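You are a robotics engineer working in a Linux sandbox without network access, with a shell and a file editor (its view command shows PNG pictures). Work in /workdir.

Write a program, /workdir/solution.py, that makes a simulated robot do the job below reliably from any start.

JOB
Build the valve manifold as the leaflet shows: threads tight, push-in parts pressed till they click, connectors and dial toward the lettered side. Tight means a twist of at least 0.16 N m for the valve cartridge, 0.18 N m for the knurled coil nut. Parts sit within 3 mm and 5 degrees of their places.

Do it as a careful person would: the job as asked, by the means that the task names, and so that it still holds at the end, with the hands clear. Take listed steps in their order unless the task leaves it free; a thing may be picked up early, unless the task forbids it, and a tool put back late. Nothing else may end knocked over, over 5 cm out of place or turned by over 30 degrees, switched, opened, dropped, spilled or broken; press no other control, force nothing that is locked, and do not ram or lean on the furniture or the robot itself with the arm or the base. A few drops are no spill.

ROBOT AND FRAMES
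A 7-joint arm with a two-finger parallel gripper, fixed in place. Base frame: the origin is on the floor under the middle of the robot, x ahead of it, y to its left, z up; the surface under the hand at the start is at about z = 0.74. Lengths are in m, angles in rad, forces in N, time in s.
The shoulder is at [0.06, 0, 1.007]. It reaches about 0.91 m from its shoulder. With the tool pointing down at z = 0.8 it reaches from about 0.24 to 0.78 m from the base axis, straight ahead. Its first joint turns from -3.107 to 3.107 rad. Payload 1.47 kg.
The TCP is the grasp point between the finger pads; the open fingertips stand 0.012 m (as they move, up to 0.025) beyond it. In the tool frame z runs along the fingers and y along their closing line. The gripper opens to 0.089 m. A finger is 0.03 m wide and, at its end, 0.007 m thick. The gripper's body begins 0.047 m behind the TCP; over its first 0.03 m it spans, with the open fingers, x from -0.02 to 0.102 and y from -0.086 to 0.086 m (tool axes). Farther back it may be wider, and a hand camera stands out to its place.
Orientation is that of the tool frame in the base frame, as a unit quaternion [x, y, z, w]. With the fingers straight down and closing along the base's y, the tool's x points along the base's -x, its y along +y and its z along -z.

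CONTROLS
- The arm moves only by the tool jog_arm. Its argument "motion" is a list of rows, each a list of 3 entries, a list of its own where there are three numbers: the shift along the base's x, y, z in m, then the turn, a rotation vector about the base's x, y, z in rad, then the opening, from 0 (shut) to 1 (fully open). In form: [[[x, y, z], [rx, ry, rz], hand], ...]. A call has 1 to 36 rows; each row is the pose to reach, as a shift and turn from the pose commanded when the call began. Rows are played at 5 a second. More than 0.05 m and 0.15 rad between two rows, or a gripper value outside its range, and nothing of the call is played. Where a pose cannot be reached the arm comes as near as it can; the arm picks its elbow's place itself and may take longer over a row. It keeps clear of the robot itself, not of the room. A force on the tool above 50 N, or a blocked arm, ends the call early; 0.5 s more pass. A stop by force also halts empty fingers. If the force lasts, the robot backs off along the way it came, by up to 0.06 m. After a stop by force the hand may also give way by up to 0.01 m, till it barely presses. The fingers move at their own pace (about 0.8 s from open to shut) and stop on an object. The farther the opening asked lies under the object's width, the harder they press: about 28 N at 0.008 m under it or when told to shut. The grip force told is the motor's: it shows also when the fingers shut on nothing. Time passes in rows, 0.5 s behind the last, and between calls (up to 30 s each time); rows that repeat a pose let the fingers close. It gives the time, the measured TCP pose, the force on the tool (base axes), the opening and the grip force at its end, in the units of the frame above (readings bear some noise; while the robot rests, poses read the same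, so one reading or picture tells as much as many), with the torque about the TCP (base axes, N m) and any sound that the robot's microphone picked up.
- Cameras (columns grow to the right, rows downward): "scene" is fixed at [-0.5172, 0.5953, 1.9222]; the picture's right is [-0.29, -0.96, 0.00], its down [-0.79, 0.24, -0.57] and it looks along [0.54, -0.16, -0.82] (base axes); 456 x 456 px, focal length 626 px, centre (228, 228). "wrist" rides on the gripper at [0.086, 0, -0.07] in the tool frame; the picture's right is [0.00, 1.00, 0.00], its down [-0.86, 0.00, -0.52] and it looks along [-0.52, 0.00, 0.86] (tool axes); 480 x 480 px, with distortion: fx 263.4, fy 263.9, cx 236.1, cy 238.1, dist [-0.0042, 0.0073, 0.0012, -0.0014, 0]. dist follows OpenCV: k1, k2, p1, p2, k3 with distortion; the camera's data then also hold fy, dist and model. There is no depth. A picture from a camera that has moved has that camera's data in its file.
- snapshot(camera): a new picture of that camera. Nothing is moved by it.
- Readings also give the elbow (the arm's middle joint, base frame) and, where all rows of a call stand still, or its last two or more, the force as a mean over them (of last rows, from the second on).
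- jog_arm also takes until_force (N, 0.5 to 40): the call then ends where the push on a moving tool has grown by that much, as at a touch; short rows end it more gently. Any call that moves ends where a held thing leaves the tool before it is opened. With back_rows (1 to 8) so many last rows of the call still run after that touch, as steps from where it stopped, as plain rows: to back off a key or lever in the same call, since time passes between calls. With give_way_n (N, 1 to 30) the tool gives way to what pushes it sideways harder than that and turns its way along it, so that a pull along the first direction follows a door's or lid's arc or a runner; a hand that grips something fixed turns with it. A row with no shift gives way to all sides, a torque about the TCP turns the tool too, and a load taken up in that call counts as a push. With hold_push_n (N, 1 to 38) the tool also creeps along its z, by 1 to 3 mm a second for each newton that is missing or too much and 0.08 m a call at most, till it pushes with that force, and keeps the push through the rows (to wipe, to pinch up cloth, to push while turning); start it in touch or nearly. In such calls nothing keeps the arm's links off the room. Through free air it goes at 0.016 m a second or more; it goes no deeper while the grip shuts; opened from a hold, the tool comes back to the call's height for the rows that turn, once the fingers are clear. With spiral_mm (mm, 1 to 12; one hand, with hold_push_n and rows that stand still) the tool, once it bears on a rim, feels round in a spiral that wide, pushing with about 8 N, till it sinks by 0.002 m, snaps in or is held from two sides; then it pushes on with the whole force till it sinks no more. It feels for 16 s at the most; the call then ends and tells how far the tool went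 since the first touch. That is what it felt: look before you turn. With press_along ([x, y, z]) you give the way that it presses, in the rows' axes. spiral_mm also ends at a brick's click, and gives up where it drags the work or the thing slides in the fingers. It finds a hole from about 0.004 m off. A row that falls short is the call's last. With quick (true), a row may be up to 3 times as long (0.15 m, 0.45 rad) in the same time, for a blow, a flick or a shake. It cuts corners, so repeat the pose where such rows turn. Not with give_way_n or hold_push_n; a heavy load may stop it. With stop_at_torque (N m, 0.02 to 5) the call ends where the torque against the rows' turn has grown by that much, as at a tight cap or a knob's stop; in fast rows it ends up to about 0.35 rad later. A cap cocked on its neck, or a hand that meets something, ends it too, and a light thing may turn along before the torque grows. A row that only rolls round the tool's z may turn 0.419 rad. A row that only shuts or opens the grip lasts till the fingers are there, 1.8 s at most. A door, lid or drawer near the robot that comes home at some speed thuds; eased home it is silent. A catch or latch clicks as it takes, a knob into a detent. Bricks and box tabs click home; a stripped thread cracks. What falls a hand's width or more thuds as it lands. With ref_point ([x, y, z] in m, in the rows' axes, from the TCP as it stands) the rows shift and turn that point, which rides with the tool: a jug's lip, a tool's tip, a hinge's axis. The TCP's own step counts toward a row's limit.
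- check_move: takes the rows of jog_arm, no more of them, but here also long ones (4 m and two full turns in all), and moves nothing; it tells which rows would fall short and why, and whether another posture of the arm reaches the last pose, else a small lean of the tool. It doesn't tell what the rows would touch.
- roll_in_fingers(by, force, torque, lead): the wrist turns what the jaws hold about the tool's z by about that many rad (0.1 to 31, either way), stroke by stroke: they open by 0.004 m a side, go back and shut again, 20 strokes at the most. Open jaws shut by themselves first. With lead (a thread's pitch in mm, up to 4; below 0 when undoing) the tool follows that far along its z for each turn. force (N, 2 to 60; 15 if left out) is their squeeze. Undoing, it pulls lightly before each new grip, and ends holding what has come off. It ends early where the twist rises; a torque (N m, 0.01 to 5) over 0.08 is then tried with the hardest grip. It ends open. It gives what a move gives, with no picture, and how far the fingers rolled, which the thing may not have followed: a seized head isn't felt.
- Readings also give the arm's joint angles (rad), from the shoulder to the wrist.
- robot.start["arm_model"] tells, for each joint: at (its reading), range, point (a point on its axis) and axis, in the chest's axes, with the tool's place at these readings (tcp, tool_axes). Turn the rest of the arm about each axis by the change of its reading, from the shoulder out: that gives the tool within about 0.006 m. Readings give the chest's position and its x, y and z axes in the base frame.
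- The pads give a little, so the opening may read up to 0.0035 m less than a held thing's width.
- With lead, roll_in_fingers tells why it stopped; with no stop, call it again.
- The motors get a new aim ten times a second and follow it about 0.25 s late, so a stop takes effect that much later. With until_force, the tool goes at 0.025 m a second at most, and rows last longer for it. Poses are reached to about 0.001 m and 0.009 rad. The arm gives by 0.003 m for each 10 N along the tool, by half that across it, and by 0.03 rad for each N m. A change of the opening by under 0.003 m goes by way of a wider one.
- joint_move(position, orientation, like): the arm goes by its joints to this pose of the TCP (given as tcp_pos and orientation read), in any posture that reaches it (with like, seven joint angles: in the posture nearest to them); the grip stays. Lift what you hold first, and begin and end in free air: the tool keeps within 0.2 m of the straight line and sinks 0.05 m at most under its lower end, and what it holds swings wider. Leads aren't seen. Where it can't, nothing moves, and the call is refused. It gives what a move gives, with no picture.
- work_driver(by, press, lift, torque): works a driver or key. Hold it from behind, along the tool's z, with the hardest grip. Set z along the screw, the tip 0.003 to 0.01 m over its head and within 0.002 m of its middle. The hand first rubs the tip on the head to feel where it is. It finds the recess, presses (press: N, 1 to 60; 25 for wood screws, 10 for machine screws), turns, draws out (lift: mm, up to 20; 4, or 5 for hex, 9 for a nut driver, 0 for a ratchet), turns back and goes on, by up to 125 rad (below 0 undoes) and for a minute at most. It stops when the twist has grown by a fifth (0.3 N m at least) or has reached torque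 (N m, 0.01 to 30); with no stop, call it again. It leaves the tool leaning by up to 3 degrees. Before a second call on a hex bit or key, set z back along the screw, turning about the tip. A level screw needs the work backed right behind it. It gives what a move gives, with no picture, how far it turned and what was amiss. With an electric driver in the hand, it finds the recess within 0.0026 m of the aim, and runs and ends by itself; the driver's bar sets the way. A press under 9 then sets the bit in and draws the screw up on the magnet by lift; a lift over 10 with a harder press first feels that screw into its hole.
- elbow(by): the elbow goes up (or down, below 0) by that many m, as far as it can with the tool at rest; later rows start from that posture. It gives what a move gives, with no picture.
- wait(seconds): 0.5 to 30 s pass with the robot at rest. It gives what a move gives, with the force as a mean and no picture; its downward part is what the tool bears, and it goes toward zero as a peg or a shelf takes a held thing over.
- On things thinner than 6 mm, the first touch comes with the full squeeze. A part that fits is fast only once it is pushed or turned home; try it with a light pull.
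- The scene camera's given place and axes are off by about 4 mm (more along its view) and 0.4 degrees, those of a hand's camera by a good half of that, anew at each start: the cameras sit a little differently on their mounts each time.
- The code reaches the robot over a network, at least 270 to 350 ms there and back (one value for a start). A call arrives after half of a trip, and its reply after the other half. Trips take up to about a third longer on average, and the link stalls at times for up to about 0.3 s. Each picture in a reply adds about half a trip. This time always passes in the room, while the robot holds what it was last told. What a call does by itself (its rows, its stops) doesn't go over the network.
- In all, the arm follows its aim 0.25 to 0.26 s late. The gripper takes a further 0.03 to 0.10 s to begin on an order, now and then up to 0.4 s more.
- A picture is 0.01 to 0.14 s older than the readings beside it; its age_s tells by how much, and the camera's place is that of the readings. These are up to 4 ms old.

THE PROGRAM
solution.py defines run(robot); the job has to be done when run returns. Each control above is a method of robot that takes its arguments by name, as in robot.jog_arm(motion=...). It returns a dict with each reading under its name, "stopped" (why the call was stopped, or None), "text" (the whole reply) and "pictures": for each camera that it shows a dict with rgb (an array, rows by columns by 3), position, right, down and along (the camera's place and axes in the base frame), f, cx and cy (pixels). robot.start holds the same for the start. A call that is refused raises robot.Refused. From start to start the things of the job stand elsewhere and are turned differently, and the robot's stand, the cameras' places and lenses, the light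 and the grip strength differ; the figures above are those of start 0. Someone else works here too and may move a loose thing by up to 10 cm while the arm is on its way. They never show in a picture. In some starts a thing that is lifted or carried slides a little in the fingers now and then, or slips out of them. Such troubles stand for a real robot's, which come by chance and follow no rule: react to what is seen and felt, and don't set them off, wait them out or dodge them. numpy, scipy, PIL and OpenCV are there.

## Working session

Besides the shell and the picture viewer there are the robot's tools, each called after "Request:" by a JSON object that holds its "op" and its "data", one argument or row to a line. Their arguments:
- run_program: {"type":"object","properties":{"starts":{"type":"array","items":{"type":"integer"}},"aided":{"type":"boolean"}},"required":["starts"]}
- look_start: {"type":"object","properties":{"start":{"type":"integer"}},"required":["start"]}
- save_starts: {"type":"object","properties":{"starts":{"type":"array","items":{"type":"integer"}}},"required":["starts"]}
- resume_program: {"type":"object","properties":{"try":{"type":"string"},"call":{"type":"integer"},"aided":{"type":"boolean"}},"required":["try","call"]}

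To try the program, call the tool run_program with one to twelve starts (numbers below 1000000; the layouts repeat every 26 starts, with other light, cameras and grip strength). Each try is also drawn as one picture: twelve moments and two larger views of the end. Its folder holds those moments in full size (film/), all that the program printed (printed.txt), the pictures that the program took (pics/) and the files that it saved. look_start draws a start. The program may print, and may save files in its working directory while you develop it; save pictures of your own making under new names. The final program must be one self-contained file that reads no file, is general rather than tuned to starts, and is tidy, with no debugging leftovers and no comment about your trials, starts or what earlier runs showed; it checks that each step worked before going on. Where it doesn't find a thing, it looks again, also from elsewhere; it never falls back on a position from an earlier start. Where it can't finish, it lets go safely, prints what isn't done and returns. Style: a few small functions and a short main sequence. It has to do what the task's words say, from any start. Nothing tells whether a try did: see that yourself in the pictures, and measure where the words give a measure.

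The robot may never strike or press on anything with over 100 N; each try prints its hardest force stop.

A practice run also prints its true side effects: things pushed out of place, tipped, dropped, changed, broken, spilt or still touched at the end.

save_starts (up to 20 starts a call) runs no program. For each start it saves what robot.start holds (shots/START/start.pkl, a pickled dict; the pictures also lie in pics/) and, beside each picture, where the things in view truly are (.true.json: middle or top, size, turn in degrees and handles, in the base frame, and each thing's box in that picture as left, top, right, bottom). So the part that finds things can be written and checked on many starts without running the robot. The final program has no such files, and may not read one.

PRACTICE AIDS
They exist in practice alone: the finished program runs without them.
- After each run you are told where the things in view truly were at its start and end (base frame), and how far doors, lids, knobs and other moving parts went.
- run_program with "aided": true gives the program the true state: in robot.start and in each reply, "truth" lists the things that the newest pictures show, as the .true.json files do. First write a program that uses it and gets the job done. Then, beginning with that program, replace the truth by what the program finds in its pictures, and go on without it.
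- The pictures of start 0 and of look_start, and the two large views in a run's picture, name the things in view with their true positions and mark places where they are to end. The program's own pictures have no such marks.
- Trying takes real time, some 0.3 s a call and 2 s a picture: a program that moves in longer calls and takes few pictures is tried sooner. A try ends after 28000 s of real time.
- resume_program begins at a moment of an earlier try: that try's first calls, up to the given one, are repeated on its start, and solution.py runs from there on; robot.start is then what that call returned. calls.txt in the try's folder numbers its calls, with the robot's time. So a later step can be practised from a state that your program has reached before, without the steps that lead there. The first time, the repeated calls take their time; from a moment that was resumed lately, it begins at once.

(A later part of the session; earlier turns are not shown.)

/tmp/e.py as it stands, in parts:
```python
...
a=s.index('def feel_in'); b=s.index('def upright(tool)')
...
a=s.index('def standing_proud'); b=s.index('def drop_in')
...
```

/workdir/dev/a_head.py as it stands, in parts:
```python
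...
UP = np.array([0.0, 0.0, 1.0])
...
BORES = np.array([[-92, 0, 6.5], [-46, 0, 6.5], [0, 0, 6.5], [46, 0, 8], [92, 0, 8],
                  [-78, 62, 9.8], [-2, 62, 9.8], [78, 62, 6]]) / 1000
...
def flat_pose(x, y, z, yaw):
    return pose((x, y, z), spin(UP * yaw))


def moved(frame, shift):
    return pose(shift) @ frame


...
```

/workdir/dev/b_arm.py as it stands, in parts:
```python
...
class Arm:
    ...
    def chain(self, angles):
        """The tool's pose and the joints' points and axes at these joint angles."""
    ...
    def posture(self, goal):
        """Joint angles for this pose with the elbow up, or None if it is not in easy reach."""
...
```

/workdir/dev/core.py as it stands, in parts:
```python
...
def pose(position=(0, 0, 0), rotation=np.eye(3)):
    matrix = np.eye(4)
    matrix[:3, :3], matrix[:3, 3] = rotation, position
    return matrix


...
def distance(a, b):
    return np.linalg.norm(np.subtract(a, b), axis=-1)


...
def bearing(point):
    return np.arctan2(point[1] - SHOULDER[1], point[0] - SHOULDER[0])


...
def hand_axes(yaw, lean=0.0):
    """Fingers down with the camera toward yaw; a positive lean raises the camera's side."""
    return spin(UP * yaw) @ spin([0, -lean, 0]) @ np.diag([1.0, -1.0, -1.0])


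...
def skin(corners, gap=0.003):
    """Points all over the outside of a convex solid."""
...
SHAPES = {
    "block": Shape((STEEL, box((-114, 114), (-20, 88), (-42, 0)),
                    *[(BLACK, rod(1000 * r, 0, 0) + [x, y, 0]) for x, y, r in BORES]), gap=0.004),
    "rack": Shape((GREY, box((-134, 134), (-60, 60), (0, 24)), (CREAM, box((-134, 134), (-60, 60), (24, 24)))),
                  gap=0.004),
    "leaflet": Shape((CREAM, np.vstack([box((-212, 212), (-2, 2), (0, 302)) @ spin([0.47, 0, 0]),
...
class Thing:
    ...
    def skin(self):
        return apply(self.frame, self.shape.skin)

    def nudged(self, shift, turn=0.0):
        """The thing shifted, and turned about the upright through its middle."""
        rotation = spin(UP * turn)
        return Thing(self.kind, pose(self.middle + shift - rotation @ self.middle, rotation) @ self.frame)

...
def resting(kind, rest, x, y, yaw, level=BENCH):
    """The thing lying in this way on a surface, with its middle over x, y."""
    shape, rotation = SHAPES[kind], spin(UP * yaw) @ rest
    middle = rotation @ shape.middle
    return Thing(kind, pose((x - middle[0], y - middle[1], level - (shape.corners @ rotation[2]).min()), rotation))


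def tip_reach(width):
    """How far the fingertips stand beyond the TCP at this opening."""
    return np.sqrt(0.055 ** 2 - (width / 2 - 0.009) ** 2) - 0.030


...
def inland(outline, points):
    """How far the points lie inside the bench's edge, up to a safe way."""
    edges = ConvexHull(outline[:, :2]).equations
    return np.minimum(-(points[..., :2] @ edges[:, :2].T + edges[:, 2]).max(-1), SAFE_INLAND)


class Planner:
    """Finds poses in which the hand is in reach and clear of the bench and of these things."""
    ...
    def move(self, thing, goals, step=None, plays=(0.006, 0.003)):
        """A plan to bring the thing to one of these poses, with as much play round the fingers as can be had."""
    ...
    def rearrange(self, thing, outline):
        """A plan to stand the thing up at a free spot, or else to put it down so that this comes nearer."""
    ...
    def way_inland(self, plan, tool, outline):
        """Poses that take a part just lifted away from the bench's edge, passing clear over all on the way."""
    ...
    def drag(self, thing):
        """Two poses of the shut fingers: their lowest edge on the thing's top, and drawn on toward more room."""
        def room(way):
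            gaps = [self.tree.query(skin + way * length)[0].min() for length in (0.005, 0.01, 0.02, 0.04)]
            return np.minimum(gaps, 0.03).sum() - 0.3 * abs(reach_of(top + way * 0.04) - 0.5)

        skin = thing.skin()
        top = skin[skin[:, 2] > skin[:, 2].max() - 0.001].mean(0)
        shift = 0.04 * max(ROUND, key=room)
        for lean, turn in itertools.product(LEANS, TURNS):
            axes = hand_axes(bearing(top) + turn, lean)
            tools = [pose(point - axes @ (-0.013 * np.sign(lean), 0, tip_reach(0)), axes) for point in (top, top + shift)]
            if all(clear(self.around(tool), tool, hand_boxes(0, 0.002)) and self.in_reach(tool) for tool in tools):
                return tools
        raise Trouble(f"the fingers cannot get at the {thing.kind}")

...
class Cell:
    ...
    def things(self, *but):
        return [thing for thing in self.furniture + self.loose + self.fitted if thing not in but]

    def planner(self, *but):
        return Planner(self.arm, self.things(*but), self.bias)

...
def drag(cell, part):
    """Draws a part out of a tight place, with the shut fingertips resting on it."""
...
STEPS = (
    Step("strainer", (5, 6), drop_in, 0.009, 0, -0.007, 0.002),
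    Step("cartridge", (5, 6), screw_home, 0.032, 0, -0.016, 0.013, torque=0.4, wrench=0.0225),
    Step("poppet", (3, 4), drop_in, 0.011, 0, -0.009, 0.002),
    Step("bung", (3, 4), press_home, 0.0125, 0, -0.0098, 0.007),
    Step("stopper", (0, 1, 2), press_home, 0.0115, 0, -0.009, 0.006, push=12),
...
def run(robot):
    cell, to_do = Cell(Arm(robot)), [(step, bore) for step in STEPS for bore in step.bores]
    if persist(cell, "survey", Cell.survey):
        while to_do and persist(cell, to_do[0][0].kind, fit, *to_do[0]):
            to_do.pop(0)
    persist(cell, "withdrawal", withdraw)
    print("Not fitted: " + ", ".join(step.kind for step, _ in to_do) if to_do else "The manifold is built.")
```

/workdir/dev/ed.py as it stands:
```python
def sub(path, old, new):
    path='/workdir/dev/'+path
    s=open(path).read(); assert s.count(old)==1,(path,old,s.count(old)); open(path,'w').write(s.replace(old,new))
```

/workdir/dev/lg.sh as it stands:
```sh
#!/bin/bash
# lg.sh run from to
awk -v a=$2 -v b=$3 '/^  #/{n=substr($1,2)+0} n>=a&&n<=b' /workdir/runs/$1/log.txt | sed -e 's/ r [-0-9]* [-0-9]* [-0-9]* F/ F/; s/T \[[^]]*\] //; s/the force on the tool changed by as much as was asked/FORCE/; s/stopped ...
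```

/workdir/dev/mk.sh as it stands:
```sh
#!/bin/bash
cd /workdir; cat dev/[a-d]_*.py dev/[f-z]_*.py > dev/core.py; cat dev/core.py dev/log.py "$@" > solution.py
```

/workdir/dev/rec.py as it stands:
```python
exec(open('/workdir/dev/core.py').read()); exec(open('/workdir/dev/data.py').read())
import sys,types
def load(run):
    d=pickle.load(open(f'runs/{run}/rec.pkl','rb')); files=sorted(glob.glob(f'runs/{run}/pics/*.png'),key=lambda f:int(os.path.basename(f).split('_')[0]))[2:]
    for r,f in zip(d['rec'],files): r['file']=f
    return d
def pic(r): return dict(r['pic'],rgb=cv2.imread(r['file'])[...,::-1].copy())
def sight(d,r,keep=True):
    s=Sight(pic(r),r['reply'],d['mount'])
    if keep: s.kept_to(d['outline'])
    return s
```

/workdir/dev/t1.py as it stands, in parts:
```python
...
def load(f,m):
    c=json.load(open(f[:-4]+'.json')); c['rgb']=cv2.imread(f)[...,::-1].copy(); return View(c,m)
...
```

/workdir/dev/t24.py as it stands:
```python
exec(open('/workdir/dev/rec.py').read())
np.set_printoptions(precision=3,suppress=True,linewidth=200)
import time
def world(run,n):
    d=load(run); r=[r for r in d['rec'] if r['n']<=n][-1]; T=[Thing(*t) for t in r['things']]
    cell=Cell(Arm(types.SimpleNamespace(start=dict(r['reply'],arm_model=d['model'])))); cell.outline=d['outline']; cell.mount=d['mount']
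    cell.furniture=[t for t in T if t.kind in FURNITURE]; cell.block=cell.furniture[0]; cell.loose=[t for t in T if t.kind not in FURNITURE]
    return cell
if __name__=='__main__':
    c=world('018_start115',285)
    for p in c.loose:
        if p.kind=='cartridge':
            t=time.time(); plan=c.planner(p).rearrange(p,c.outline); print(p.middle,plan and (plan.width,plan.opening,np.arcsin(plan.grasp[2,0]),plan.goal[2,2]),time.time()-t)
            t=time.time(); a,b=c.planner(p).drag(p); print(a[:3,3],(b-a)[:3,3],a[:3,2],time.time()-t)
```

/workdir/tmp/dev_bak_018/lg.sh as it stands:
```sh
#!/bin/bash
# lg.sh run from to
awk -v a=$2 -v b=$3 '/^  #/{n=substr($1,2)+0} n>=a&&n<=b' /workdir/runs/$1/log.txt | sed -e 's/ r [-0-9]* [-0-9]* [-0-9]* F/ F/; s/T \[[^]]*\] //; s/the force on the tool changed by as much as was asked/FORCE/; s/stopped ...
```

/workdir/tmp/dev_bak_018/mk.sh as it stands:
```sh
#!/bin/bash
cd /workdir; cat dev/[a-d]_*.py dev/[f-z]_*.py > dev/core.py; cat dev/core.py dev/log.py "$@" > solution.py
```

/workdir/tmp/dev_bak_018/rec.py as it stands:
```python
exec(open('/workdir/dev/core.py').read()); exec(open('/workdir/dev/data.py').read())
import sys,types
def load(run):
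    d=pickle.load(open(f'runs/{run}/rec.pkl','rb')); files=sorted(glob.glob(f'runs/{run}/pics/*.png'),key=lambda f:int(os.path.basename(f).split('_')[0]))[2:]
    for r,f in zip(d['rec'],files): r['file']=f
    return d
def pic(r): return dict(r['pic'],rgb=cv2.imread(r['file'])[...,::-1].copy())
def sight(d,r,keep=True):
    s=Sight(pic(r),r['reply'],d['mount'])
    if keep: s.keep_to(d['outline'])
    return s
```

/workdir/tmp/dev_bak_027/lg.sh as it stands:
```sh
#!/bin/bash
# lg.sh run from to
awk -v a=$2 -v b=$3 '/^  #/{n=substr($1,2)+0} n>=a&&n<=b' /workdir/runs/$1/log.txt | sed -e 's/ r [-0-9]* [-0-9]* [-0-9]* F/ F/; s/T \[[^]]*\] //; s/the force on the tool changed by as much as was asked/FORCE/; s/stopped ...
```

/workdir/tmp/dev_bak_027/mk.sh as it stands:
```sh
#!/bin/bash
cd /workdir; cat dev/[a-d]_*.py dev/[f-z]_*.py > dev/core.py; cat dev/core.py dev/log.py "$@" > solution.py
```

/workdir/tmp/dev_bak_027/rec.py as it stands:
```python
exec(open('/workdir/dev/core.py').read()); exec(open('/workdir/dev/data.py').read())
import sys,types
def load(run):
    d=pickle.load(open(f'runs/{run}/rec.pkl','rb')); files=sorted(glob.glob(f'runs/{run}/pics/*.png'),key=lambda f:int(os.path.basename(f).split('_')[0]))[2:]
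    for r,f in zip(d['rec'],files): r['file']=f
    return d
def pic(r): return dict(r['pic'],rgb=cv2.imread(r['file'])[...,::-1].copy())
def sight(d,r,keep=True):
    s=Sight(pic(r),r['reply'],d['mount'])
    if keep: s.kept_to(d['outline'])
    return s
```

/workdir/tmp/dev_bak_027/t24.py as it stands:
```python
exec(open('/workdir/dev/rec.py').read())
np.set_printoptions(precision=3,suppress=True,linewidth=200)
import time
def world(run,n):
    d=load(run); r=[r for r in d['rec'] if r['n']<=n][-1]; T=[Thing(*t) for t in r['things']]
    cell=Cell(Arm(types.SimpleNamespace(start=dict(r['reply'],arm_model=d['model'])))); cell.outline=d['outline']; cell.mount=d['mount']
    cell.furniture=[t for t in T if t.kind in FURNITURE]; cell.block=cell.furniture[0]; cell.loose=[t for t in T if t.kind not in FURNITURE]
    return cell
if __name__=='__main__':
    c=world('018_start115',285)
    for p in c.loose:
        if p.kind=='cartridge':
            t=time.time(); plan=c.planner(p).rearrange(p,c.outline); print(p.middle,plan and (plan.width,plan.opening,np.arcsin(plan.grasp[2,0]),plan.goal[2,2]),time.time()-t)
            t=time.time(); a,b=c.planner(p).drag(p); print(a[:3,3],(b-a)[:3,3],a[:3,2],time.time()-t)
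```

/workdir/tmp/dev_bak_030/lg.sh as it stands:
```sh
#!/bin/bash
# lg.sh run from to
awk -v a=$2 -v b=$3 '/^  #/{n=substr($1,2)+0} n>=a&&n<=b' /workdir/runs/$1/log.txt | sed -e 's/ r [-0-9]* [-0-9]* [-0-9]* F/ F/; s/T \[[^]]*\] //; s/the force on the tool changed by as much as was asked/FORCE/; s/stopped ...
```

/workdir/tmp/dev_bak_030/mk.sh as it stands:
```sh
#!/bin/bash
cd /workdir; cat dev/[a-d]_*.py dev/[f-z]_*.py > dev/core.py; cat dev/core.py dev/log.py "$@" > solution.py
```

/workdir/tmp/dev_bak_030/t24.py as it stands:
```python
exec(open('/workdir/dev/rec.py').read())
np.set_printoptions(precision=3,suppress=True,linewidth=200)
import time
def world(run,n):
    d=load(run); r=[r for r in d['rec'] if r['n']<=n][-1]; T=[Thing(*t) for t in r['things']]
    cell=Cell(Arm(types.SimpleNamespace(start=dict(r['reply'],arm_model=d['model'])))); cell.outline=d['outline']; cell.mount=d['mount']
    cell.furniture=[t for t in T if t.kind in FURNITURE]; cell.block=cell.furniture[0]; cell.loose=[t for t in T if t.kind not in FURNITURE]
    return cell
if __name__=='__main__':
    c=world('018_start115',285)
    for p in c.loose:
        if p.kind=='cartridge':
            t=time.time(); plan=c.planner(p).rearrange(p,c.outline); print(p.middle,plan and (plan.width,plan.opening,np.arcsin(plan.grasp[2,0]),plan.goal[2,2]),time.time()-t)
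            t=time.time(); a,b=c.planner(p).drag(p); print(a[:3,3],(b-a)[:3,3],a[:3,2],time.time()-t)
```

```bash
cd /workdir; ls; ls runs/030_start179 runs/030_start179/pics | head -20; awk 'length>120' dev/core.py; diff -r tmp/dev_bak_030 dev | grep -v "^Only" | grep -v core.py | head -90; wc -l solution.py dev/core.py; ls shots/23 shots/23/pics
```

```text
dev
pics
runs
shots
solution.py
start0
tmp
runs/030_start179:
calls.txt
film.png
log.txt
printed.txt
rec.pkl
solution.py
            tools = [pose(point - axes @ (-0.013 * np.sign(lean), 0, tip_reach(0)), axes) for point in (top, top + shift)]
794a795
> SAFE_INLAND = 0.17              # what falls so far from the bench's edge stays on the bench
837a839,844
> def inland(outline, points):
>     """How far the points lie inside the bench's edge, up to a safe way."""
>     edges = ConvexHull(outline[:, :2]).equations
>     return np.minimum(-(points[..., :2] @ edges[:, :2].T + edges[:, 2]).max(-1), SAFE_INLAND)
> 
> 
849a857,861
>     def wrist_clear(self, angles):
>         """The wrist's middle joint stands out from the hand, and hangs low where the hand leans."""
>         joint = self.arm.chain(angles)[1][5]
>         return joint[2] > BENCH + 0.07 and self.tree.query(joint)[0] > 0.085
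> 
858c870
<                                  and reach_of(apply(stages[2], (0, 0, -0.25))) < 0.66
---
>                                  and reach_of(apply(stages[2], (0, 0, -0.25))) < 0.66 and self.wrist_clear(postures[0])
890,892c902
<         edges = ConvexHull(outline[:, :2]).equations
<         spots = spots[((spots @ edges[:, :2].T + edges[:, 2]).max(1) < -0.07)
<                       & (np.abs(distance(spots, SHOULDER[:2]) - 0.47) < 0.13)]
---
>         spots = spots[(inland(outline, spots) > 0.07) & (np.abs(distance(spots, SHOULDER[:2]) - 0.47) < 0.13)]
893a904
>         merit = np.minimum(room, 0.08) + 0.3 * inland(outline, spots) - 0.05 * distance(spots, near[:2])
895c906
<         for index in np.argsort(0.05 * distance(spots, near[:2]) - np.minimum(room, 0.08)):
---
>         for index in np.argsort(-merit):
920a932,943
>     def way_inland(self, plan, tool, outline):
>         """Poses that take a part just lifted away from the bench's edge, passing clear over all on the way."""
>         load = apply(np.linalg.inv(plan.grasp), plan.thing.skin())
>         boxes = np.vstack([hand_boxes(plan.width), [(load.min(0), load.max(0))]]) + [[-0.012], [0.012]]
>         shifts = ROUND * min(SAFE_INLAND - inland(outline, tool[:3, 3]), 0.13)
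>         gains = inland(outline, tool[:3, 3] + shifts) - inland(outline, tool[:3, 3])
>         for rise, index in itertools.product((0.01, 0.03, 0.05, 0.07), np.argsort(-gains)[:5]):
>             way = np.linspace(moved(tool, UP * rise), moved(tool, UP * rise + shifts[index]), 6)
>             if gains[index] > 0.015 and all(clear(self.around(at), at, boxes) and self.in_reach(at) for at in way):
>                 return way[0], way[-1]
>         return ()
> 
922c945
<         """Two poses of the shut fingers: on the thing's top, and drawn from there toward more room."""
---
>         """Two poses of the shut fingers: their lowest edge on the thing's top, and drawn on toward more room."""
932c955
<             tools = [pose(point - axes[:, 2] * tip_reach(0), axes) for point in (top, top + shift)]
---
>             tools = [pose(point - axes @ (-0.013 * np.sign(lean), 0, tip_reach(0)), axes) for point in (top, top + shift)]
1098c1121
<     if not seen or distance(seen.middle, thing.middle) > 0.004:
---
>     if not seen or distance(seen.middle, thing.middle) > 0.003 + thing.shape.radius / 12:
1109a1133,1134
>     for tool in cell.planner().way_inland(plan, arm.aim, cell.outline):
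>         arm.go(tool)
diff -r tmp/dev_bak_030/f_plan.py dev/f_plan.py
24a25
> SAFE_INLAND = 0.17              # what falls so far from the bench's edge stays on the bench
67a69,74
> def inland(outline, points):
>     """How far the points lie inside the bench's edge, up to a safe way."""
>     edges = ConvexHull(outline[:, :2]).equations
>     return np.minimum(-(points[..., :2] @ edges[:, :2].T + edges[:, 2]).max(-1), SAFE_INLAND)
> 
> 
79a87,91
>     def wrist_clear(self, angles):
>         """The wrist's middle joint stands out from the hand, and hangs low where the hand leans."""
>         joint = self.arm.chain(angles)[1][5]
>         return joint[2] > BENCH + 0.07 and self.tree.query(joint)[0] > 0.085
> 
88c100
<                                  and reach_of(apply(stages[2], (0, 0, -0.25))) < 0.66
---
>                                  and reach_of(apply(stages[2], (0, 0, -0.25))) < 0.66 and self.wrist_clear(postures[0])
120,122c132
<         edges = ConvexHull(outline[:, :2]).equations
<         spots = spots[((spots @ edges[:, :2].T + edges[:, 2]).max(1) < -0.07)
<                       & (np.abs(distance(spots, SHOULDER[:2]) - 0.47) < 0.13)]
---
>         spots = spots[(inland(outline, spots) > 0.07) & (np.abs(distance(spots, SHOULDER[:2]) - 0.47) < 0.13)]
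123a134
>         merit = np.minimum(room, 0.08) + 0.3 * inland(outline, spots) - 0.05 * distance(spots, near[:2])
125c136
<         for index in np.argsort(0.05 * distance(spots, near[:2]) - np.minimum(room, 0.08)):
---
  1449 solution.py
  1359 dev/core.py
  2808 total
shots/23:
pics
start.pkl

shots/23/pics:
000_scene.json
000_scene.png
000_scene.true.json
000_wrist.json
000_wrist.png
000_wrist.true.jsonls: cannot access 'runs/030_start179/pics': No such file or directory
```

```bash
cd /workdir; python - <<'EOF'
exec(open('/workdir/dev/ed.py').read())
sub('f_plan.py','''            axes = hand_axes(bearing(top) + turn, lean)
            tools = [pose(point - axes @ (-0.013 * np.sign(lean), 0, tip_reach(0)), axes) for point in (top, top + shift)]
''','''            axes, edge = hand_axes(bearing(top) + turn, lean), (-0.013 * np.sign(lean), 0, tip_reach(0))
            tools = [pose(point - axes @ edge, axes) for point in (top, top + shift)]
''')
EOF
dev/mk.sh; awk 'length>120' dev/core.py
cat > dev/t45.py <<'EOF'
__name__='x'; exec(open('/workdir/dev/t24.py').read())
c=world('030_start179',321); p=min(c.loose,key=lambda t:distance(t.middle[:2],(.15,.735)))
t=time.time(); a,b=c.planner(p).drag(p); print(p.middle,a[:3,3],(b-a)[:3,3],a[:3,2],np.arcsin(a[2,0]),time.time()-t)
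q=p.nudged((b-a)[:3,3]); plan=c.planner(p).rearrange(q,c.outline); print(plan and (plan.opening,np.arcsin(plan.grasp[2,0])))
w=(b-a)[:3,3]; q=resting('stopper',SHAPES['stopper'].rests[1],*(p.middle+w*.4)[:2],np.arctan2(w[1],w[0])); plan=c.planner(p).rearrange(q,c.outline); print(plan and (plan.opening,np.arcsin(plan.grasp[2,0])))
EOF
python dev/t45.py; python -c "
import json
T=json.load(open('/workdir/shots/23/pics/000_scene.true.json')); print(type(T)); T=T if isinstance(T,list) else list(T.values())[0]
print(len(T)); print(T[0]); print([t['name'] for t in T])"; ls runs/*/rec.pkl | sed 's/.*start//; s/\/.*//' | awk '{print $1%26}' | sort -nu | tr '\n' ' '
```

```text
[0.15  0.735 0.751] [0.15  0.737 0.79 ] [0.035 0.02  0.   ] [ 0.047  0.387 -0.921] 0.3999999999999999 0.3694496154785156
(0.0338, np.float64(0.4))
(0.0338, np.float64(0.4))
<class 'dict'>
0 1 2 3 4 5 6 7 8 10 11 12 13 14 15 16 17 18 19 20 21 22 23 24 25 Traceback (most recent call last):
  File "<string>", line 4, in <module>
    print(len(T)); print(T[0]); print([t['name'] for t in T])
          ~~~^^^
TypeError: object of type 'float' has no len()
```

```bash
cd /workdir; python -c "
import json
T=json.load(open('/workdir/shots/23/pics/000_scene.true.json'))
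for k,v in T.items(): print(k, str(v)[:700])
print([t['name'] for t in T['things']])"
```

```text
time_s 0.0
things [{'name': 'gauze strainer', 'centre': [0.586, 0.104, 0.749], 'size': [0.017, 0.017, 0.018], 'yaw': -86.0, 'tilt': 0, 'foot_top_z': [0.74, 0.758], 'box': [300, 174, 307, 182]}, {'name': 'solenoid coil', 'centre': [0.735, 0.274, 0.76], 'size': [0.038, 0.068, 0.04], 'yaw': 132.0, 'tilt': 0, 'foot_top_z': [0.74, 0.78], 'box': [221, 147, 244, 165]}, {'name': 'gauze strainer', 'centre': [0.406, 0.214, 0.749], 'size': [0.017, 0.017, 0.018], 'yaw': -165.0, 'tilt': 0, 'foot_top_z': [0.74, 0.758], 'box': [279, 216, 286, 225]}, {'name': 'solenoid coil', 'centre': [0.516, 0.16, 0.76], 'size': [0.038, 0.068, 0.04], 'yaw': -40.0, 'tilt': 0, 'foot_top_z': [0.74, 0.78], 'box': [279, 179, 305, 201]}, {'name'
['gauze strainer', 'solenoid coil', 'gauze strainer', 'solenoid coil', 'steel poppet', 'steel poppet', 'valve cartridge', 'knurled coil nut', 'coil connector', 'valve cartridge', 'knurled coil nut', 'coil connector', 'brass bung', 'brass bung', 'red dust stopper', 'red dust stopper']
```

```bash
cd /workdir; cat > dev/t46.py <<'EOF'
__name__='x'; exec(open('/workdir/dev/t24.py').read()); __name__='__main__'
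from multiprocessing import Pool
def one(run):
    d=load(run); r=next((r for r in d['rec'] if r['step'] and r.get('things')),None)
    if r is None: return run+' none'
    c=world(run,r['n']); rng=np.random.default_rng(1); out=[]; loose0=list(c.loose); edge=[]; t0=time.time()
    for rep in range(3):
        c.loose=[t.nudged(np.r_[rng.normal(0,.001,2),0]) for t in loose0]
        for step in STEPS:
            for bore in step.bores:
                parts=[t for t in c.loose if t.kind==step.kind]
                if not parts: continue
                p=min(parts,key=lambda part: distance(part.middle,c.block.middle)+(not part.upright)); x,y,_=BORES[bore]
                seats=[c.block.frame@flat_pose(x,y+step.aside,step.seat,yaw) for yaw in step.yaws]
                plan=p.upright and c.planner(p).move(p,seats,step) or c.planner(p).rearrange(p,c.outline)
                if not plan:
                    near=[t for t in c.loose if distance(t.middle,p.middle)<.1]
                    if c.planner(*near).rearrange(p,c.outline) and any(c.planner(t).rearrange(t,c.outline) for t in near): out.append(f'nb {p.kind}')
                    else:
                        try: c.planner(p).drag(p); out.append(f'DRAG {p.kind} {p.middle[:2]}')
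                        except Trouble: out.append(f'NONE {p.kind} {p.middle[:2]}')
                elif rep==0:
                    tool=moved(plan.grasp,UP*.015); way=c.planner(p).way_inland(plan,tool,c.outline)
                    edge.append((inland(c.outline,tool[:3,3]),inland(c.outline,(way[-1] if way else tool)[:3,3]),way[0][2,3]-tool[2,3] if way else 0))
                c.loose.remove(p)
    e=np.array(edge)
    return f'{run} L{int(run.split("start")[1])%26} near-edge {(e[:,0]<.11).sum()} -> {(e[:,1]<.11).sum()} rise {e[e[:,2]>0,2].mean():.3f} {time.time()-t0:.0f}s '+'; '.join(out)
runs={}
for f in sorted(glob.glob('runs/*/rec.pkl')): runs[int(f.split('start')[1].split('/')[0])%26]=f.split('/')[1]
with Pool(2) as P:
    for m in P.imap(one,[runs[k] for k in sorted(runs)]): print(m,flush=True)
EOF
OMP_NUM_THREADS=1 timeout 560 python dev/t46.py
```

```text
030_start182 L0 near-edge 10 -> 1 rise 0.024 16s 
023_start131 L1 near-edge 6 -> 0 rise 0.028 5s 
030_start184 L2 near-edge 8 -> 0 rise 0.034 9s 
023_start133 L3 near-edge 6 -> 0 rise 0.025 11s 
015_start4 L4 near-edge 4 -> 0 rise 0.028 12s 
023_start135 L5 near-edge 7 -> 0 rise 0.034 10s 
020_start110 L6 near-edge 8 -> 0 rise 0.032 8s 
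030_start189 L7 near-edge 6 -> 0 rise 0.028 8s 
020_start112 L8 near-edge 6 -> 0 rise 0.028 7s 
026_start140 L10 near-edge 5 -> 0 rise 0.037 11s 
026_start141 L11 near-edge 7 -> 0 rise 0.032 12s 
026_start142 L12 near-edge 9 -> 0 rise 0.033 21s 
026_start143 L13 near-edge 10 -> 0 rise 0.030 12s 
026_start144 L14 near-edge 7 -> 0 rise 0.028 11s 
026_start145 L15 near-edge 8 -> 0 rise 0.025 15s DRAG poppet [0.694 0.121]; DRAG poppet [0.694 0.12 ]; DRAG poppet [0.693 0.121]
030_start198 L16 near-edge 11 -> 0 rise 0.027 15s 
027_start147 L17 near-edge 8 -> 1 rise 0.032 11s 
027_start148 L18 near-edge 8 -> 0 rise 0.028 11s 
027_start149 L19 near-edge 7 -> 0 rise 0.028 10s 
027_start150 L20 near-edge 6 -> 0 rise 0.023 12s 
028_start151 L21 near-edge 6 -> 0 rise 0.027 19s nb stopper; nb stopper; nb stopper
028_start152 L22 near-edge 7 -> 0 rise 0.023 11s 
030_start179 L23 near-edge 8 -> 0 rise 0.034 15s DRAG stopper [0.15  0.735]; DRAG stopper [0.15  0.734]; DRAG stopper [0.149 0.735]
020_start128 L24 near-edge 7 -> 0 rise 0.021 14s 
028_start155 L25 near-edge 8 -> 0 rise 0.030 13s 
```

```bash
cd /workdir; grep "^PICK poppet\|^SURVEY\|^DRAG\|^TROUBLE\|^INSPECT poppet" runs/026_start145/log.txt | cut -c1-200; cat > dev/t47.py <<'EOF'
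__name__='x'; exec(open('/workdir/dev/t24.py').read())
run='026_start145'; d=load(run); r=next((r for r in d['rec'] if r['step'] and r['step'][0]=='poppet'))
c=world(run,r['n']); p=min(c.loose,key=lambda t:distance(t.middle[:2],(.694,.121)))
for t in c.things(p):
    g=cKDTree(t.skin()[:,:2]).query(p.middle[:2])[0]
    if g<.1: print(t.kind,t.middle,'gap %.3f'%g)
for chk in (Planner.wrist_clear,lambda s,a:True):
    Planner.wrist_clear=chk
    for but in ([p],c.loose):
        plan=c.planner(*but).rearrange(p,c.outline); print(plan and (plan.opening,np.arcsin(plan.grasp[2,0]),plan.grasp[:3,2]))
        if plan: j=c.arm.chain(c.arm.posture(plan.grasp))[1][5]; print('   joint',j,c.planner(p).tree.query(j)[0])
EOF
python dev/t47.py
```

```text
SURVEY cpu 50 [ 2.2 -0.2 -4.5 -5.6 -0.6  2.2] block(0.4846 0.0299 0.761 yaw -90 tilt 0) rack(0.4551 0.3253 0.752 yaw 90 tilt 0) leaflet(0.7870 0.1043 0.876 yaw -80 tilt 0)
INSPECT poppet(0.3300 -0.0149 0.751 yaw 11 tilt 0) 2 -> poppet(0.3309 -0.0154 0.751 yaw 10 tilt 0) true [0.33, -0.015, 0.751] yaw 28.0 tilt 0 err 0.9 -0.4
PICK poppet(0.3309 -0.0154 0.751 yaw 10 tilt 0) width 0.0136 play 0.006 lean -0.20 to poppet(0.6200 0.1000 0.751 yaw 70 tilt 0)
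INSPECT poppet(0.6200 0.1000 0.751 yaw 70 tilt 0) 2 -> poppet(0.6211 0.0991 0.751 yaw 53 tilt 0) true [0.622, 0.099, 0.751] yaw 89.0 tilt 0 err -0.9 0.1
PICK poppet(0.6211 0.0991 0.751 yaw 53 tilt 0) width 0.0136 play 0.006 lean 0.00 to poppet(0.4509 -0.0162 0.784 yaw 45 tilt 0)
INSPECT poppet(0.6909 0.1185 0.751 yaw 84 tilt 0) 2 ->
INSPECT poppet(0.5189 0.5010 0.751 yaw -36 tilt 0) 2 -> poppet(0.5182 0.5007 0.751 yaw 65 tilt 0) true [0.519, 0.501, 0.751] yaw -159.0 tilt 0 err -0.8 -0.3
PICK poppet(0.5182 0.5007 0.751 yaw 65 tilt 0) width 0.0136 play 0.006 lean 0.00 to poppet(0.4506 -0.0624 0.784 yaw 0 tilt 0)
leaflet [0.787 0.104 0.876] gap 0.002
poppet [0.682 0.188 0.747] gap 0.057
None
None
None
None
```

```bash
cd /workdir; dev/mk.sh; python -c "import ast;ast.parse(open('solution.py').read())"
```

```text
(no output)
```

Request:
{"op": "run_program", "data": {
  "starts": [179,184,189,212]
}}

```text
start 179: the program ran to its end; ended at 2059 s after 953 calls; force stops 0; side effects: none; picture: runs/031_start179/film.png
truly, at the start (base frame, m): gauze strainer middle [0.586, 0.104, 0.749], turned -86.0 degrees; solenoid coil middle [0.735, 0.274, 0.76], turned 132.0 degrees; gauze strainer middle [0.406, 0.214, 0.749], turned -165.0 degrees; solenoid coil middle [0.516, 0.16, 0.76], turned -40.0 degrees; steel poppet middle [0.022, 0.579, 0.751], turned -45.0 degrees; steel poppet middle [0.363, 0.275, 0.751], turned -128.0 degrees; valve cartridge middle [0.479, 0.507, 0.778], turned 103.0 degrees; knurled coil nut middle [0.767, 0.119, 0.747], turned 116.0 degrees; coil connector middle [0.579, 0.314, 0.757], turned 8.0 degrees; valve cartridge middle [0.11, 0.49, 0.778], turned 88.0 degrees; knurled coil nut middle [0.443, 0.245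, 0.747], turned -10.0 degrees; coil connector middle [0.35, 0.228, 0.757], turned 3.0 degrees; brass bung middle [0.068, 0.583, 0.752], turned 38.0 degrees; brass bung middle [0.317, 0.286, 0.752], turned -40.0 degrees; red dust stopper middle [0.15, 0.736, 0.751], turned 2.0 degrees; red dust stopper middle [0.023, 0.676, 0.751], turned -57.0 degrees
truly, at the end (base frame, m): solenoid coil middle [0.436, 0.41, 0.814], turned -45.0 degrees; solenoid coil middle [0.383, 0.464, 0.814], turned -45.0 degrees; valve cartridge middle [0.393, 0.474, 0.804], turned 74.0 degrees; knurled coil nut middle [0.446, 0.42, 0.842], turned 89.0 degrees; coil connector middle [0.368, 0.449, 0.832], turned -45.0 degrees; valve cartridge middle [0.446, 0.42, 0.804], turned 45.0 degrees; knurled coil nut middle [0.393, 0.474, 0.842], turned -49.0 degrees; coil connector middle [0.422, 0.396, 0.832], turned -45.0 degrees; brass bung middle [0.469, 0.31, 0.784], turned -10.0 degrees; brass bung middle [0.436, 0.343, 0.784], turned -40.0 degrees; red dust stopper middle [0.404, 0.375, 0.785], turned -85.0 degrees; red dust stopper middle [0.371, 0.408, 0.785], turned -112.0 degrees; red dust stopper middle [0.339, 0.44, 0.785], turned -144.0 degrees; small pressure gauge middle [0.503, 0.364, 0.803], turned -47.0 degrees; machined manifold block middle [0.428, 0.399, 0.761], turned -45.0 degrees; leaflet middle [0.543, 0.653, 0.873], turned -50.0 degrees
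survey differs ['cartridge'] lack ['gauge']
poppet 3 # 181 Trouble with the poppet: the part does not come with the fingers.
drag stopper(0.1500 0.7341 0.751 yaw 38 tilt 0) 365
put stopper 0>0 444; stopper 2 # 469 Trouble with the stopper: the part does not come with the fingers.
stopper 2 # 501 Trouble with the stopper: the part does not come with the fingers.
put stopper 0>0 532; put stopper 0>1 554; put coil 1>1 643; nut 5 # 702 Trouble with the nut: the part slipped in the fingers.
put nut 1>1 793; The manifold is built.
clock 2058.6 calls 953 MB 255 cpu 58

start 184: the program ran to its end; ended at 1673 s after 735 calls; force stops 0; side effects: none; picture: runs/031_start184/film.png
truly, at the start (base frame, m): gauze strainer middle [0.552, -0.272, 0.749], turned 109.0 degrees; solenoid coil middle [0.375, -0.094, 0.76], turned 76.0 degrees; gauze strainer middle [0.288, -0.088, 0.749], turned -60.0 degrees; solenoid coil middle [0.602, -0.001, 0.76], turned 36.0 degrees; steel poppet middle [0.574, 0.362, 0.751], turned -52.0 degrees; steel poppet middle [0.62, 0.186, 0.751], turned -105.0 degrees; valve cartridge middle [0.41, 0.111, 0.751], turned -179.0 degrees; knurled coil nut middle [0.452, -0.294, 0.747], turned -7.0 degrees; coil connector middle [0.375, -0.164, 0.757], turned -64.0 degrees; valve cartridge middle [0.369, 0.001, 0.778], turned 57.0 degrees; knurled coil nut middle [0.329, -0.25, 0.747], turned -125.0 degrees; coil connector middle [0.427, -0.172, 0.757], turned 74.0 degrees; brass bung middle [0.351, 0.469, 0.752], turned 87.0 degrees; brass bung middle [0.314, 0.323, 0.752], turned -76.0 degrees; red dust stopper middle [0.607, 0.285, 0.751], turned -165.0 degrees; red dust stopper middle [0.354, 0.148, 0.751], turned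 30.0 degrees
truly, at the end (base frame, m): solenoid coil middle [0.498, 0.033, 0.814], turned -90.0 degrees; solenoid coil middle [0.498, 0.109, 0.814], turned -90.0 degrees; valve cartridge middle [0.513, 0.033, 0.804], turned -116.0 degrees; knurled coil nut middle [0.513, 0.033, 0.842], turned -31.0 degrees; coil connector middle [0.478, 0.033, 0.832], turned -90.0 degrees; valve cartridge middle [0.513, 0.109, 0.804], turned 76.0 degrees; knurled coil nut middle [0.513, 0.109, 0.842], turned -125.0 degrees; coil connector middle [0.478, 0.109, 0.832], turned 90.0 degrees; brass bung middle [0.451, -0.061, 0.784], turned 18.0 degrees; brass bung middle [0.451, -0.015, 0.784], turned -130.0 degrees; red dust stopper middle [0.451, 0.077, 0.785], turned -177.0 degrees; red dust stopper middle [0.451, 0.123, 0.785], turned 23.0 degrees; red dust stopper middle [0.451, 0.031, 0.785], turned 107.0 degrees; small pressure gauge middle [0.513, -0.047, 0.803], turned -90.0 degrees; machined manifold block middle [0.485, 0.031, 0.761], turned -90.0 degrees; leaflet middle [0.777, 0.067, 0.873], turned -87.0 degrees
put strainer 1>1 40; strainer 5 # 62 Trouble with the strainer: the part does not come with the fingers.
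put cartridge -0>-0 190; put cartridge -0>1 212; The manifold is built.
clock 1673.1 calls 735 MB 255 cpu 35

start 189: the program ran to its end; ended at 1595 s after 718 calls; force stops 0; side effects: none; picture: runs/031_start189/film.png
truly, at the start (base frame, m): gauze strainer middle [0.531, 0.106, 0.749], turned -110.0 degrees; solenoid coil middle [0.432, 0.172, 0.76], turned 101.0 degrees; gauze strainer middle [0.512, 0.051, 0.749], turned 41.0 degrees; solenoid coil middle [0.707, 0.063, 0.76], turned 44.0 degrees; steel poppet middle [0.412, 0.578, 0.751], turned 65.0 degrees; steel poppet middle [0.622, 0.375, 0.751], turned -142.0 degrees; valve cartridge middle [0.263, 0.301, 0.778], turned -118.0 degrees; knurled coil nut middle [0.578, 0.059, 0.747], turned 84.0 degrees; coil connector middle [0.677, 0.288, 0.757], turned 94.0 degrees; valve cartridge middle [0.524, 0.514, 0.778], turned 62.0 degrees; knurled coil nut middle [0.739, 0.161, 0.747], turned 117.0 degrees; coil connector middle [0.557, 0.391, 0.757], turned -135.0 degrees; brass bung middle [0.535, 0.457, 0.752], turned -89.0 degrees; brass bung middle [0.298, 0.264, 0.752], turned -91.0 degrees; red dust stopper middle [0.159, 0.716, 0.751], turned 177.0 degrees; red dust stopper middle [0.175, 0.496, 0.751], turned 45.0 degrees
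truly, at the end (base frame, m): solenoid coil middle [0.417, 0.428, 0.814], turned -45.0 degrees; solenoid coil middle [0.471, 0.375, 0.814], turned -45.0 degrees; valve cartridge middle [0.481, 0.385, 0.804], turned -133.0 degrees; knurled coil nut middle [0.428, 0.439, 0.842], turned 54.0 degrees; coil connector middle [0.403, 0.414, 0.832], turned 135.0 degrees; valve cartridge middle [0.428, 0.439, 0.804], turned 60.0 degrees; knurled coil nut middle [0.481, 0.385, 0.842], turned 82.0 degrees; coil connector middle [0.457, 0.361, 0.832], turned 135.0 degrees; brass bung middle [0.472, 0.307, 0.784], turned -107.0 degrees; brass bung middle [0.504, 0.275, 0.784], turned -98.0 degrees; red dust stopper middle [0.439, 0.34, 0.785], turned -160.0 degrees; red dust stopper middle [0.406, 0.373, 0.785], turned 43.0 degrees; red dust stopper middle [0.374, 0.405, 0.785], turned 125.0 degrees; small pressure gauge middle [0.538, 0.329, 0.803], turned -45.0 degrees; machined manifold block middle [0.463, 0.364, 0.761], turned -45.0 degrees; leaflet middle [0.69, 0.615, 0.873], turned -49.0 degrees
put stopper 1>1 381; put connector 1>1 643; The manifold is built.
clock 1594.8 calls 718 MB 255 cpu 28

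start 212: the program ran to its end; ended at 1565 s after 695 calls; force stops 0; side effects: none; picture: runs/031_start212/film.png
truly, at the start (base frame, m): gauze strainer middle [0.677, -0.112, 0.749], turned 3.0 degrees; solenoid coil middle [0.666, -0.203, 0.76], turned 92.0 degrees; gauze strainer middle [0.483, -0.294, 0.749], turned -9.0 degrees; solenoid coil middle [0.352, -0.301, 0.76], turned -73.0 degrees; steel poppet middle [0.375, -0.021, 0.751], turned -57.0 degrees; steel poppet middle [0.339, -0.004, 0.751], turned 47.0 degrees; valve cartridge middle [0.591, 0.471, 0.778], turned -19.0 degrees; knurled coil nut middle [0.299, -0.12, 0.747], turned -99.0 degrees; coil connector middle [0.631, -0.064, 0.757], turned 17.0 degrees; valve cartridge middle [0.574, 0.096, 0.778], turned -173.0 degrees; knurled coil nut middle [0.553, -0.227, 0.747], turned 21.0 degrees; coil connector middle [0.515, -0.338, 0.757], turned 144.0 degrees; brass bung middle [0.371, 0.196, 0.752], turned -39.0 degrees; brass bung middle [0.58, -0.04, 0.752], turned -131.0 degrees; red dust stopper middle [0.588, 0.286, 0.751], turned -22.0 degrees; red dust stopper middle [0.298, 0.288, 0.751], turned 147.0 degrees
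truly, at the end (base frame, m): solenoid coil middle [0.498, 0.107, 0.814], turned -90.0 degrees; solenoid coil middle [0.498, 0.031, 0.814], turned -90.0 degrees; valve cartridge middle [0.513, 0.032, 0.804], turned 2.0 degrees; knurled coil nut middle [0.513, 0.032, 0.842], turned -140.0 degrees; coil connector middle [0.478, 0.107, 0.832], turned 90.0 degrees; valve cartridge middle [0.513, 0.108, 0.804], turned -175.0 degrees; knurled coil nut middle [0.513, 0.108, 0.842], turned -4.0 degrees; coil connector middle [0.478, 0.031, 0.832], turned 90.0 degrees; brass bung middle [0.451, -0.062, 0.784], turned -76.0 degrees; brass bung middle [0.451, -0.016, 0.784], turned -128.0 degrees; red dust stopper middle [0.451, 0.076, 0.785], turned -28.0 degrees; red dust stopper middle [0.451, 0.03, 0.785], turned 102.0 degrees; red dust stopper middle [0.451, 0.122, 0.785], turned 52.0 degrees; small pressure gauge middle [0.513, -0.048, 0.803], turned -90.0 degrees; machined manifold block middle [0.485, 0.03, 0.761], turned -90.0 degrees; leaflet middle [0.816, 0.086, 0.873], turned -87.0 degrees
put cartridge 1>1 137; put poppet 1>1 224; put nut 1>1 497; The manifold is built.
clock 1565.3 calls 695 MB 255 cpu 29
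```

```bash
cd /workdir; grep -c "hardest press\|leant\|blocked" runs/031*/log.txt; dev/lg.sh 031_start179 365 560 215 | grep "drag\|^[A-Z]\|close_on\|feel_to<p\|grip<put" | grep -v "^BLOCK\|^FIT\|^DONE\|^PROUD"
```

```text
runs/031_start179/log.txt:0
runs/031_start184/log.txt:0
runs/031_start189/log.txt:0
runs/031_start212/log.txt:0
INSPECT stopper(0.1502 0.7350 0.751 yaw 6 tilt 0) 2 -> stopper(0.1500 0.7341 0.751 yaw 38 tilt 0) 
DRAG stopper(0.1500 0.7341 0.751 yaw 38 tilt 0)
  #369  789.9 grip<drag<make_ready [0.1506, 0.7368, 0.8388] e 0.2 0.2 -1.6 F [-0.07, 0.04, 0.11] w 0.0 22.9  
  #370  793.2 feel_to<drag<make_ready [0.1504, 0.7367, 0.7912] e -0.0 0.1 4.8 F [0.5, 0.8, -0.5] w 0.0 22.7 row 11: FORCE 
  #371  796.3 drag<make_ready<fetch [0.1854, 0.7561, 0.7847] e 0.0 0.0 0.0 F [0.2, 0.3, 0.7] w 0.0 23.0  
  #372  798.0 go<rise<drag [0.1857, 0.7557, 0.8356] e 0.3 -0.4 0.9 F [-0.2, -0.1, -0.2] w 0.0 23.1  
INSPECT stopper(0.1500 0.7341 0.751 yaw 38 tilt 0) 2 -> stopper(0.1653 0.7451 0.749 yaw 34 tilt 90) 
INSPECT stopper(0.0223 0.6748 0.751 yaw 9 tilt 0) 2 -> stopper(0.0226 0.6755 0.751 yaw 148 tilt 0) 
PICK stopper(0.0226 0.6755 0.751 yaw 148 tilt 0) width 0.0188 play 0.006 lean 0.00 to stopper(0.3712 0.4069 0.784 yaw 90 tilt 0)
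  #404  853.4 feel_to<pick<fetch [0.0224, 0.6759, 0.7773] e -0.2 0.4 0.8 F [-0.9, -0.4, -0.1] w 0.0339 0.0  
  #405  854.8 grip<close_on<pick [0.0224, 0.6759, 0.7773] e -0.2 0.4 0.8 F [-0.03, 0.04, -0.04] w 0.019 27.7  
  #406  856.5 feel_to<pick<fetch [0.022, 0.6751, 0.7923] e -0.6 -0.4 0.8 F [0.0, -0.6, 0.8] w 0.019 27.6  
INSPECT stopper(0.1653 0.7451 0.749 yaw 34 tilt 90) 2 -> stopper(0.1652 0.7453 0.749 yaw 32 tilt 90) 
PICK stopper(0.1652 0.7453 0.749 yaw 32 tilt 90) width 0.0188 play 0.006 lean 0.40 to stopper(0.6400 0.1400 0.749 yaw 75 tilt 90)
  #440  917.5 feel_to<pick<make_ready [0.1667, 0.7464, 0.7716] e -0.1 0.1 1.0 F [0.2, 0.5, 0.5] w 0.0337 0.0  
  #441  918.9 grip<close_on<pick [0.1668, 0.7462, 0.7712] e 0.0 -0.1 0.6 F [-0.14, 0.19, 0.17] w 0.0187 27.6  
  #442  920.6 feel_to<pick<make_ready [0.1665, 0.7462, 0.7852] e -0.3 -0.1 -0.4 F [-0.6, 0.0, 0.8] w 0.0187 27.7  
PUT stopper(0.6400 0.1400 0.749 yaw 75 tilt 90)
  #450  936.9 feel_to<put_down<make_ready [0.6402, 0.1413, 0.7708] e -0.3 -0.6 0.6 F [-0.2, 0.3, 0.2] w 0.0187 27.5 row 13: FORCE 
  #451  938.2 grip<put_down<make_ready [0.6402, 0.1413, 0.7708] e 0.0 0.0 0.0 F [0.16, -0.1, -0.01] w 0.0335 0.1  
INSPECT stopper(0.6400 0.1400 0.749 yaw 75 tilt 90) 2 -> stopper(0.6402 0.1414 0.752 yaw 148 tilt 180) 
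PICK stopper(0.6402 0.1414 0.752 yaw 148 tilt 180) width 0.0125 play 0.006 lean -0.44 to stopper(0.6400 0.1400 0.749 yaw -136 tilt 90)
  #467  966.3 feel_to<pick<make_ready [0.6526, 0.1294, 0.7765] e -0.1 0.4 0.6 F [0.4, -0.1, 0.3] w 0.0276 0.1  
  #468  967.8 grip<close_on<pick [0.6523, 0.1279, 0.778] e -0.4 -1.1 2.1 F [0.18, -0.34, 1.69] w 0.0 22.3  
TROUBLE the part does not come with the fingers
SEARCH coil(0.7357 0.2745 0.760 yaw 42 tilt 0) coil(0.5157 0.1586 0.760 yaw -131 tilt 0) connector(0.5790 0.3133 0.757 yaw 99 tilt 0) connector(0.3505 0.2277 0.757 yaw 92 tilt 0) gauge(0.3505 0.6190 0.773 yaw -104 t
INSPECT stopper(0.6437 0.1445 0.749 yaw -80 tilt 90) 2 -> stopper(0.6443 0.1454 0.752 yaw 13 tilt 180) 
PICK stopper(0.6443 0.1454 0.752 yaw 13 tilt 180) width 0.0125 play 0.006 lean -0.44 to stopper(0.6400 0.1400 0.749 yaw 89 tilt 90)
  #499 1020.1 feel_to<pick<make_ready [0.6397, 0.1632, 0.7754] e -0.4 0.1 -0.5 F [0.0, 0.1, 0.7] w 0.0282 0.1  
  #500 1021.6 grip<close_on<pick [0.6404, 0.1644, 0.7782] e 0.3 1.3 2.3 F [-0.52, 0.36, 2.79] w 0.0001 21.9  
TROUBLE the part does not come with the fingers
SEARCH coil(0.7354 0.2744 0.760 yaw 42 tilt 0) coil(0.5151 0.1584 0.760 yaw -130 tilt 0) connector(0.5786 0.3131 0.757 yaw 99 tilt 0) connector(0.3503 0.2276 0.757 yaw 90 tilt 0) gauge(0.3501 0.6194 0.773 yaw -103 t
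INSPECT stopper(0.6381 0.1428 0.749 yaw -77 tilt 90) 2 -> stopper(0.6376 0.1399 0.749 yaw 71 tilt 90) 
PICK stopper(0.6376 0.1399 0.749 yaw 71 tilt 90) width 0.0188 play 0.006 lean 0.00 to stopper(0.6400 0.1400 0.749 yaw 85 tilt 90)
  #530 1075.3 feel_to<pick<make_ready [0.6395, 0.1436, 0.7685] e 0.5 -0.1 0.1 F [-0.8, 0.2, 0.2] w 0.0336 0.1  
  #531 1076.8 grip<close_on<pick [0.6393, 0.1435, 0.7683] e 0.3 -0.2 -0.1 F [0.02, 0.05, -0.2] w 0.0189 27.8  
  #532 1078.4 feel_to<pick<make_ready [0.6389, 0.1439, 0.7834] e -0.1 0.2 0.0 F [0.0, 1.0, 0.8] w 0.0189 28.0  
PUT stopper(0.6400 0.1400 0.749 yaw 85 tilt 90)
  #536 1086.7 feel_to<put_down<make_ready [0.6403, 0.1447, 0.7679] e -0.1 0.3 0.6 F [-0.2, -0.1, 0.8] w 0.0189 28.0  
  #537 1087.9 grip<put_down<make_ready [0.6403, 0.1447, 0.7679] e -0.1 0.3 0.6 F [-0.07, -0.06, -0.13] w 0.0332 0.1  
INSPECT stopper(0.6400 0.1400 0.749 yaw 85 tilt 90) 2 -> stopper(0.6419 0.1404 0.749 yaw 83 tilt 90) 
PICK stopper(0.6419 0.1404 0.749 yaw 83 tilt 90) width 0.0188 play 0.006 lean -0.44 to stopper(0.6400 0.0600 0.751 yaw 36 tilt 0)
  #552 1113.7 feel_to<pick<make_ready [0.6439, 0.1549, 0.7709] e 0.3 0.5 0.2 F [-0.5, 0.2, 0.0] w 0.0332 0.0  
  #553 1115.2 grip<close_on<pick [0.6438, 0.155, 0.771] e 0.2 0.6 0.3 F [-0.23, -0.1, 0.09] w 0.0187 27.8  
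  #554 1117.0 feel_to<pick<make_ready [0.6436, 0.155, 0.7855] e 0.0 0.6 -0.2 F [0.6, 0.3, 0.0] w 0.0187 27.9  
PUT stopper(0.6400 0.0600 0.751 yaw 36 tilt 0)
```

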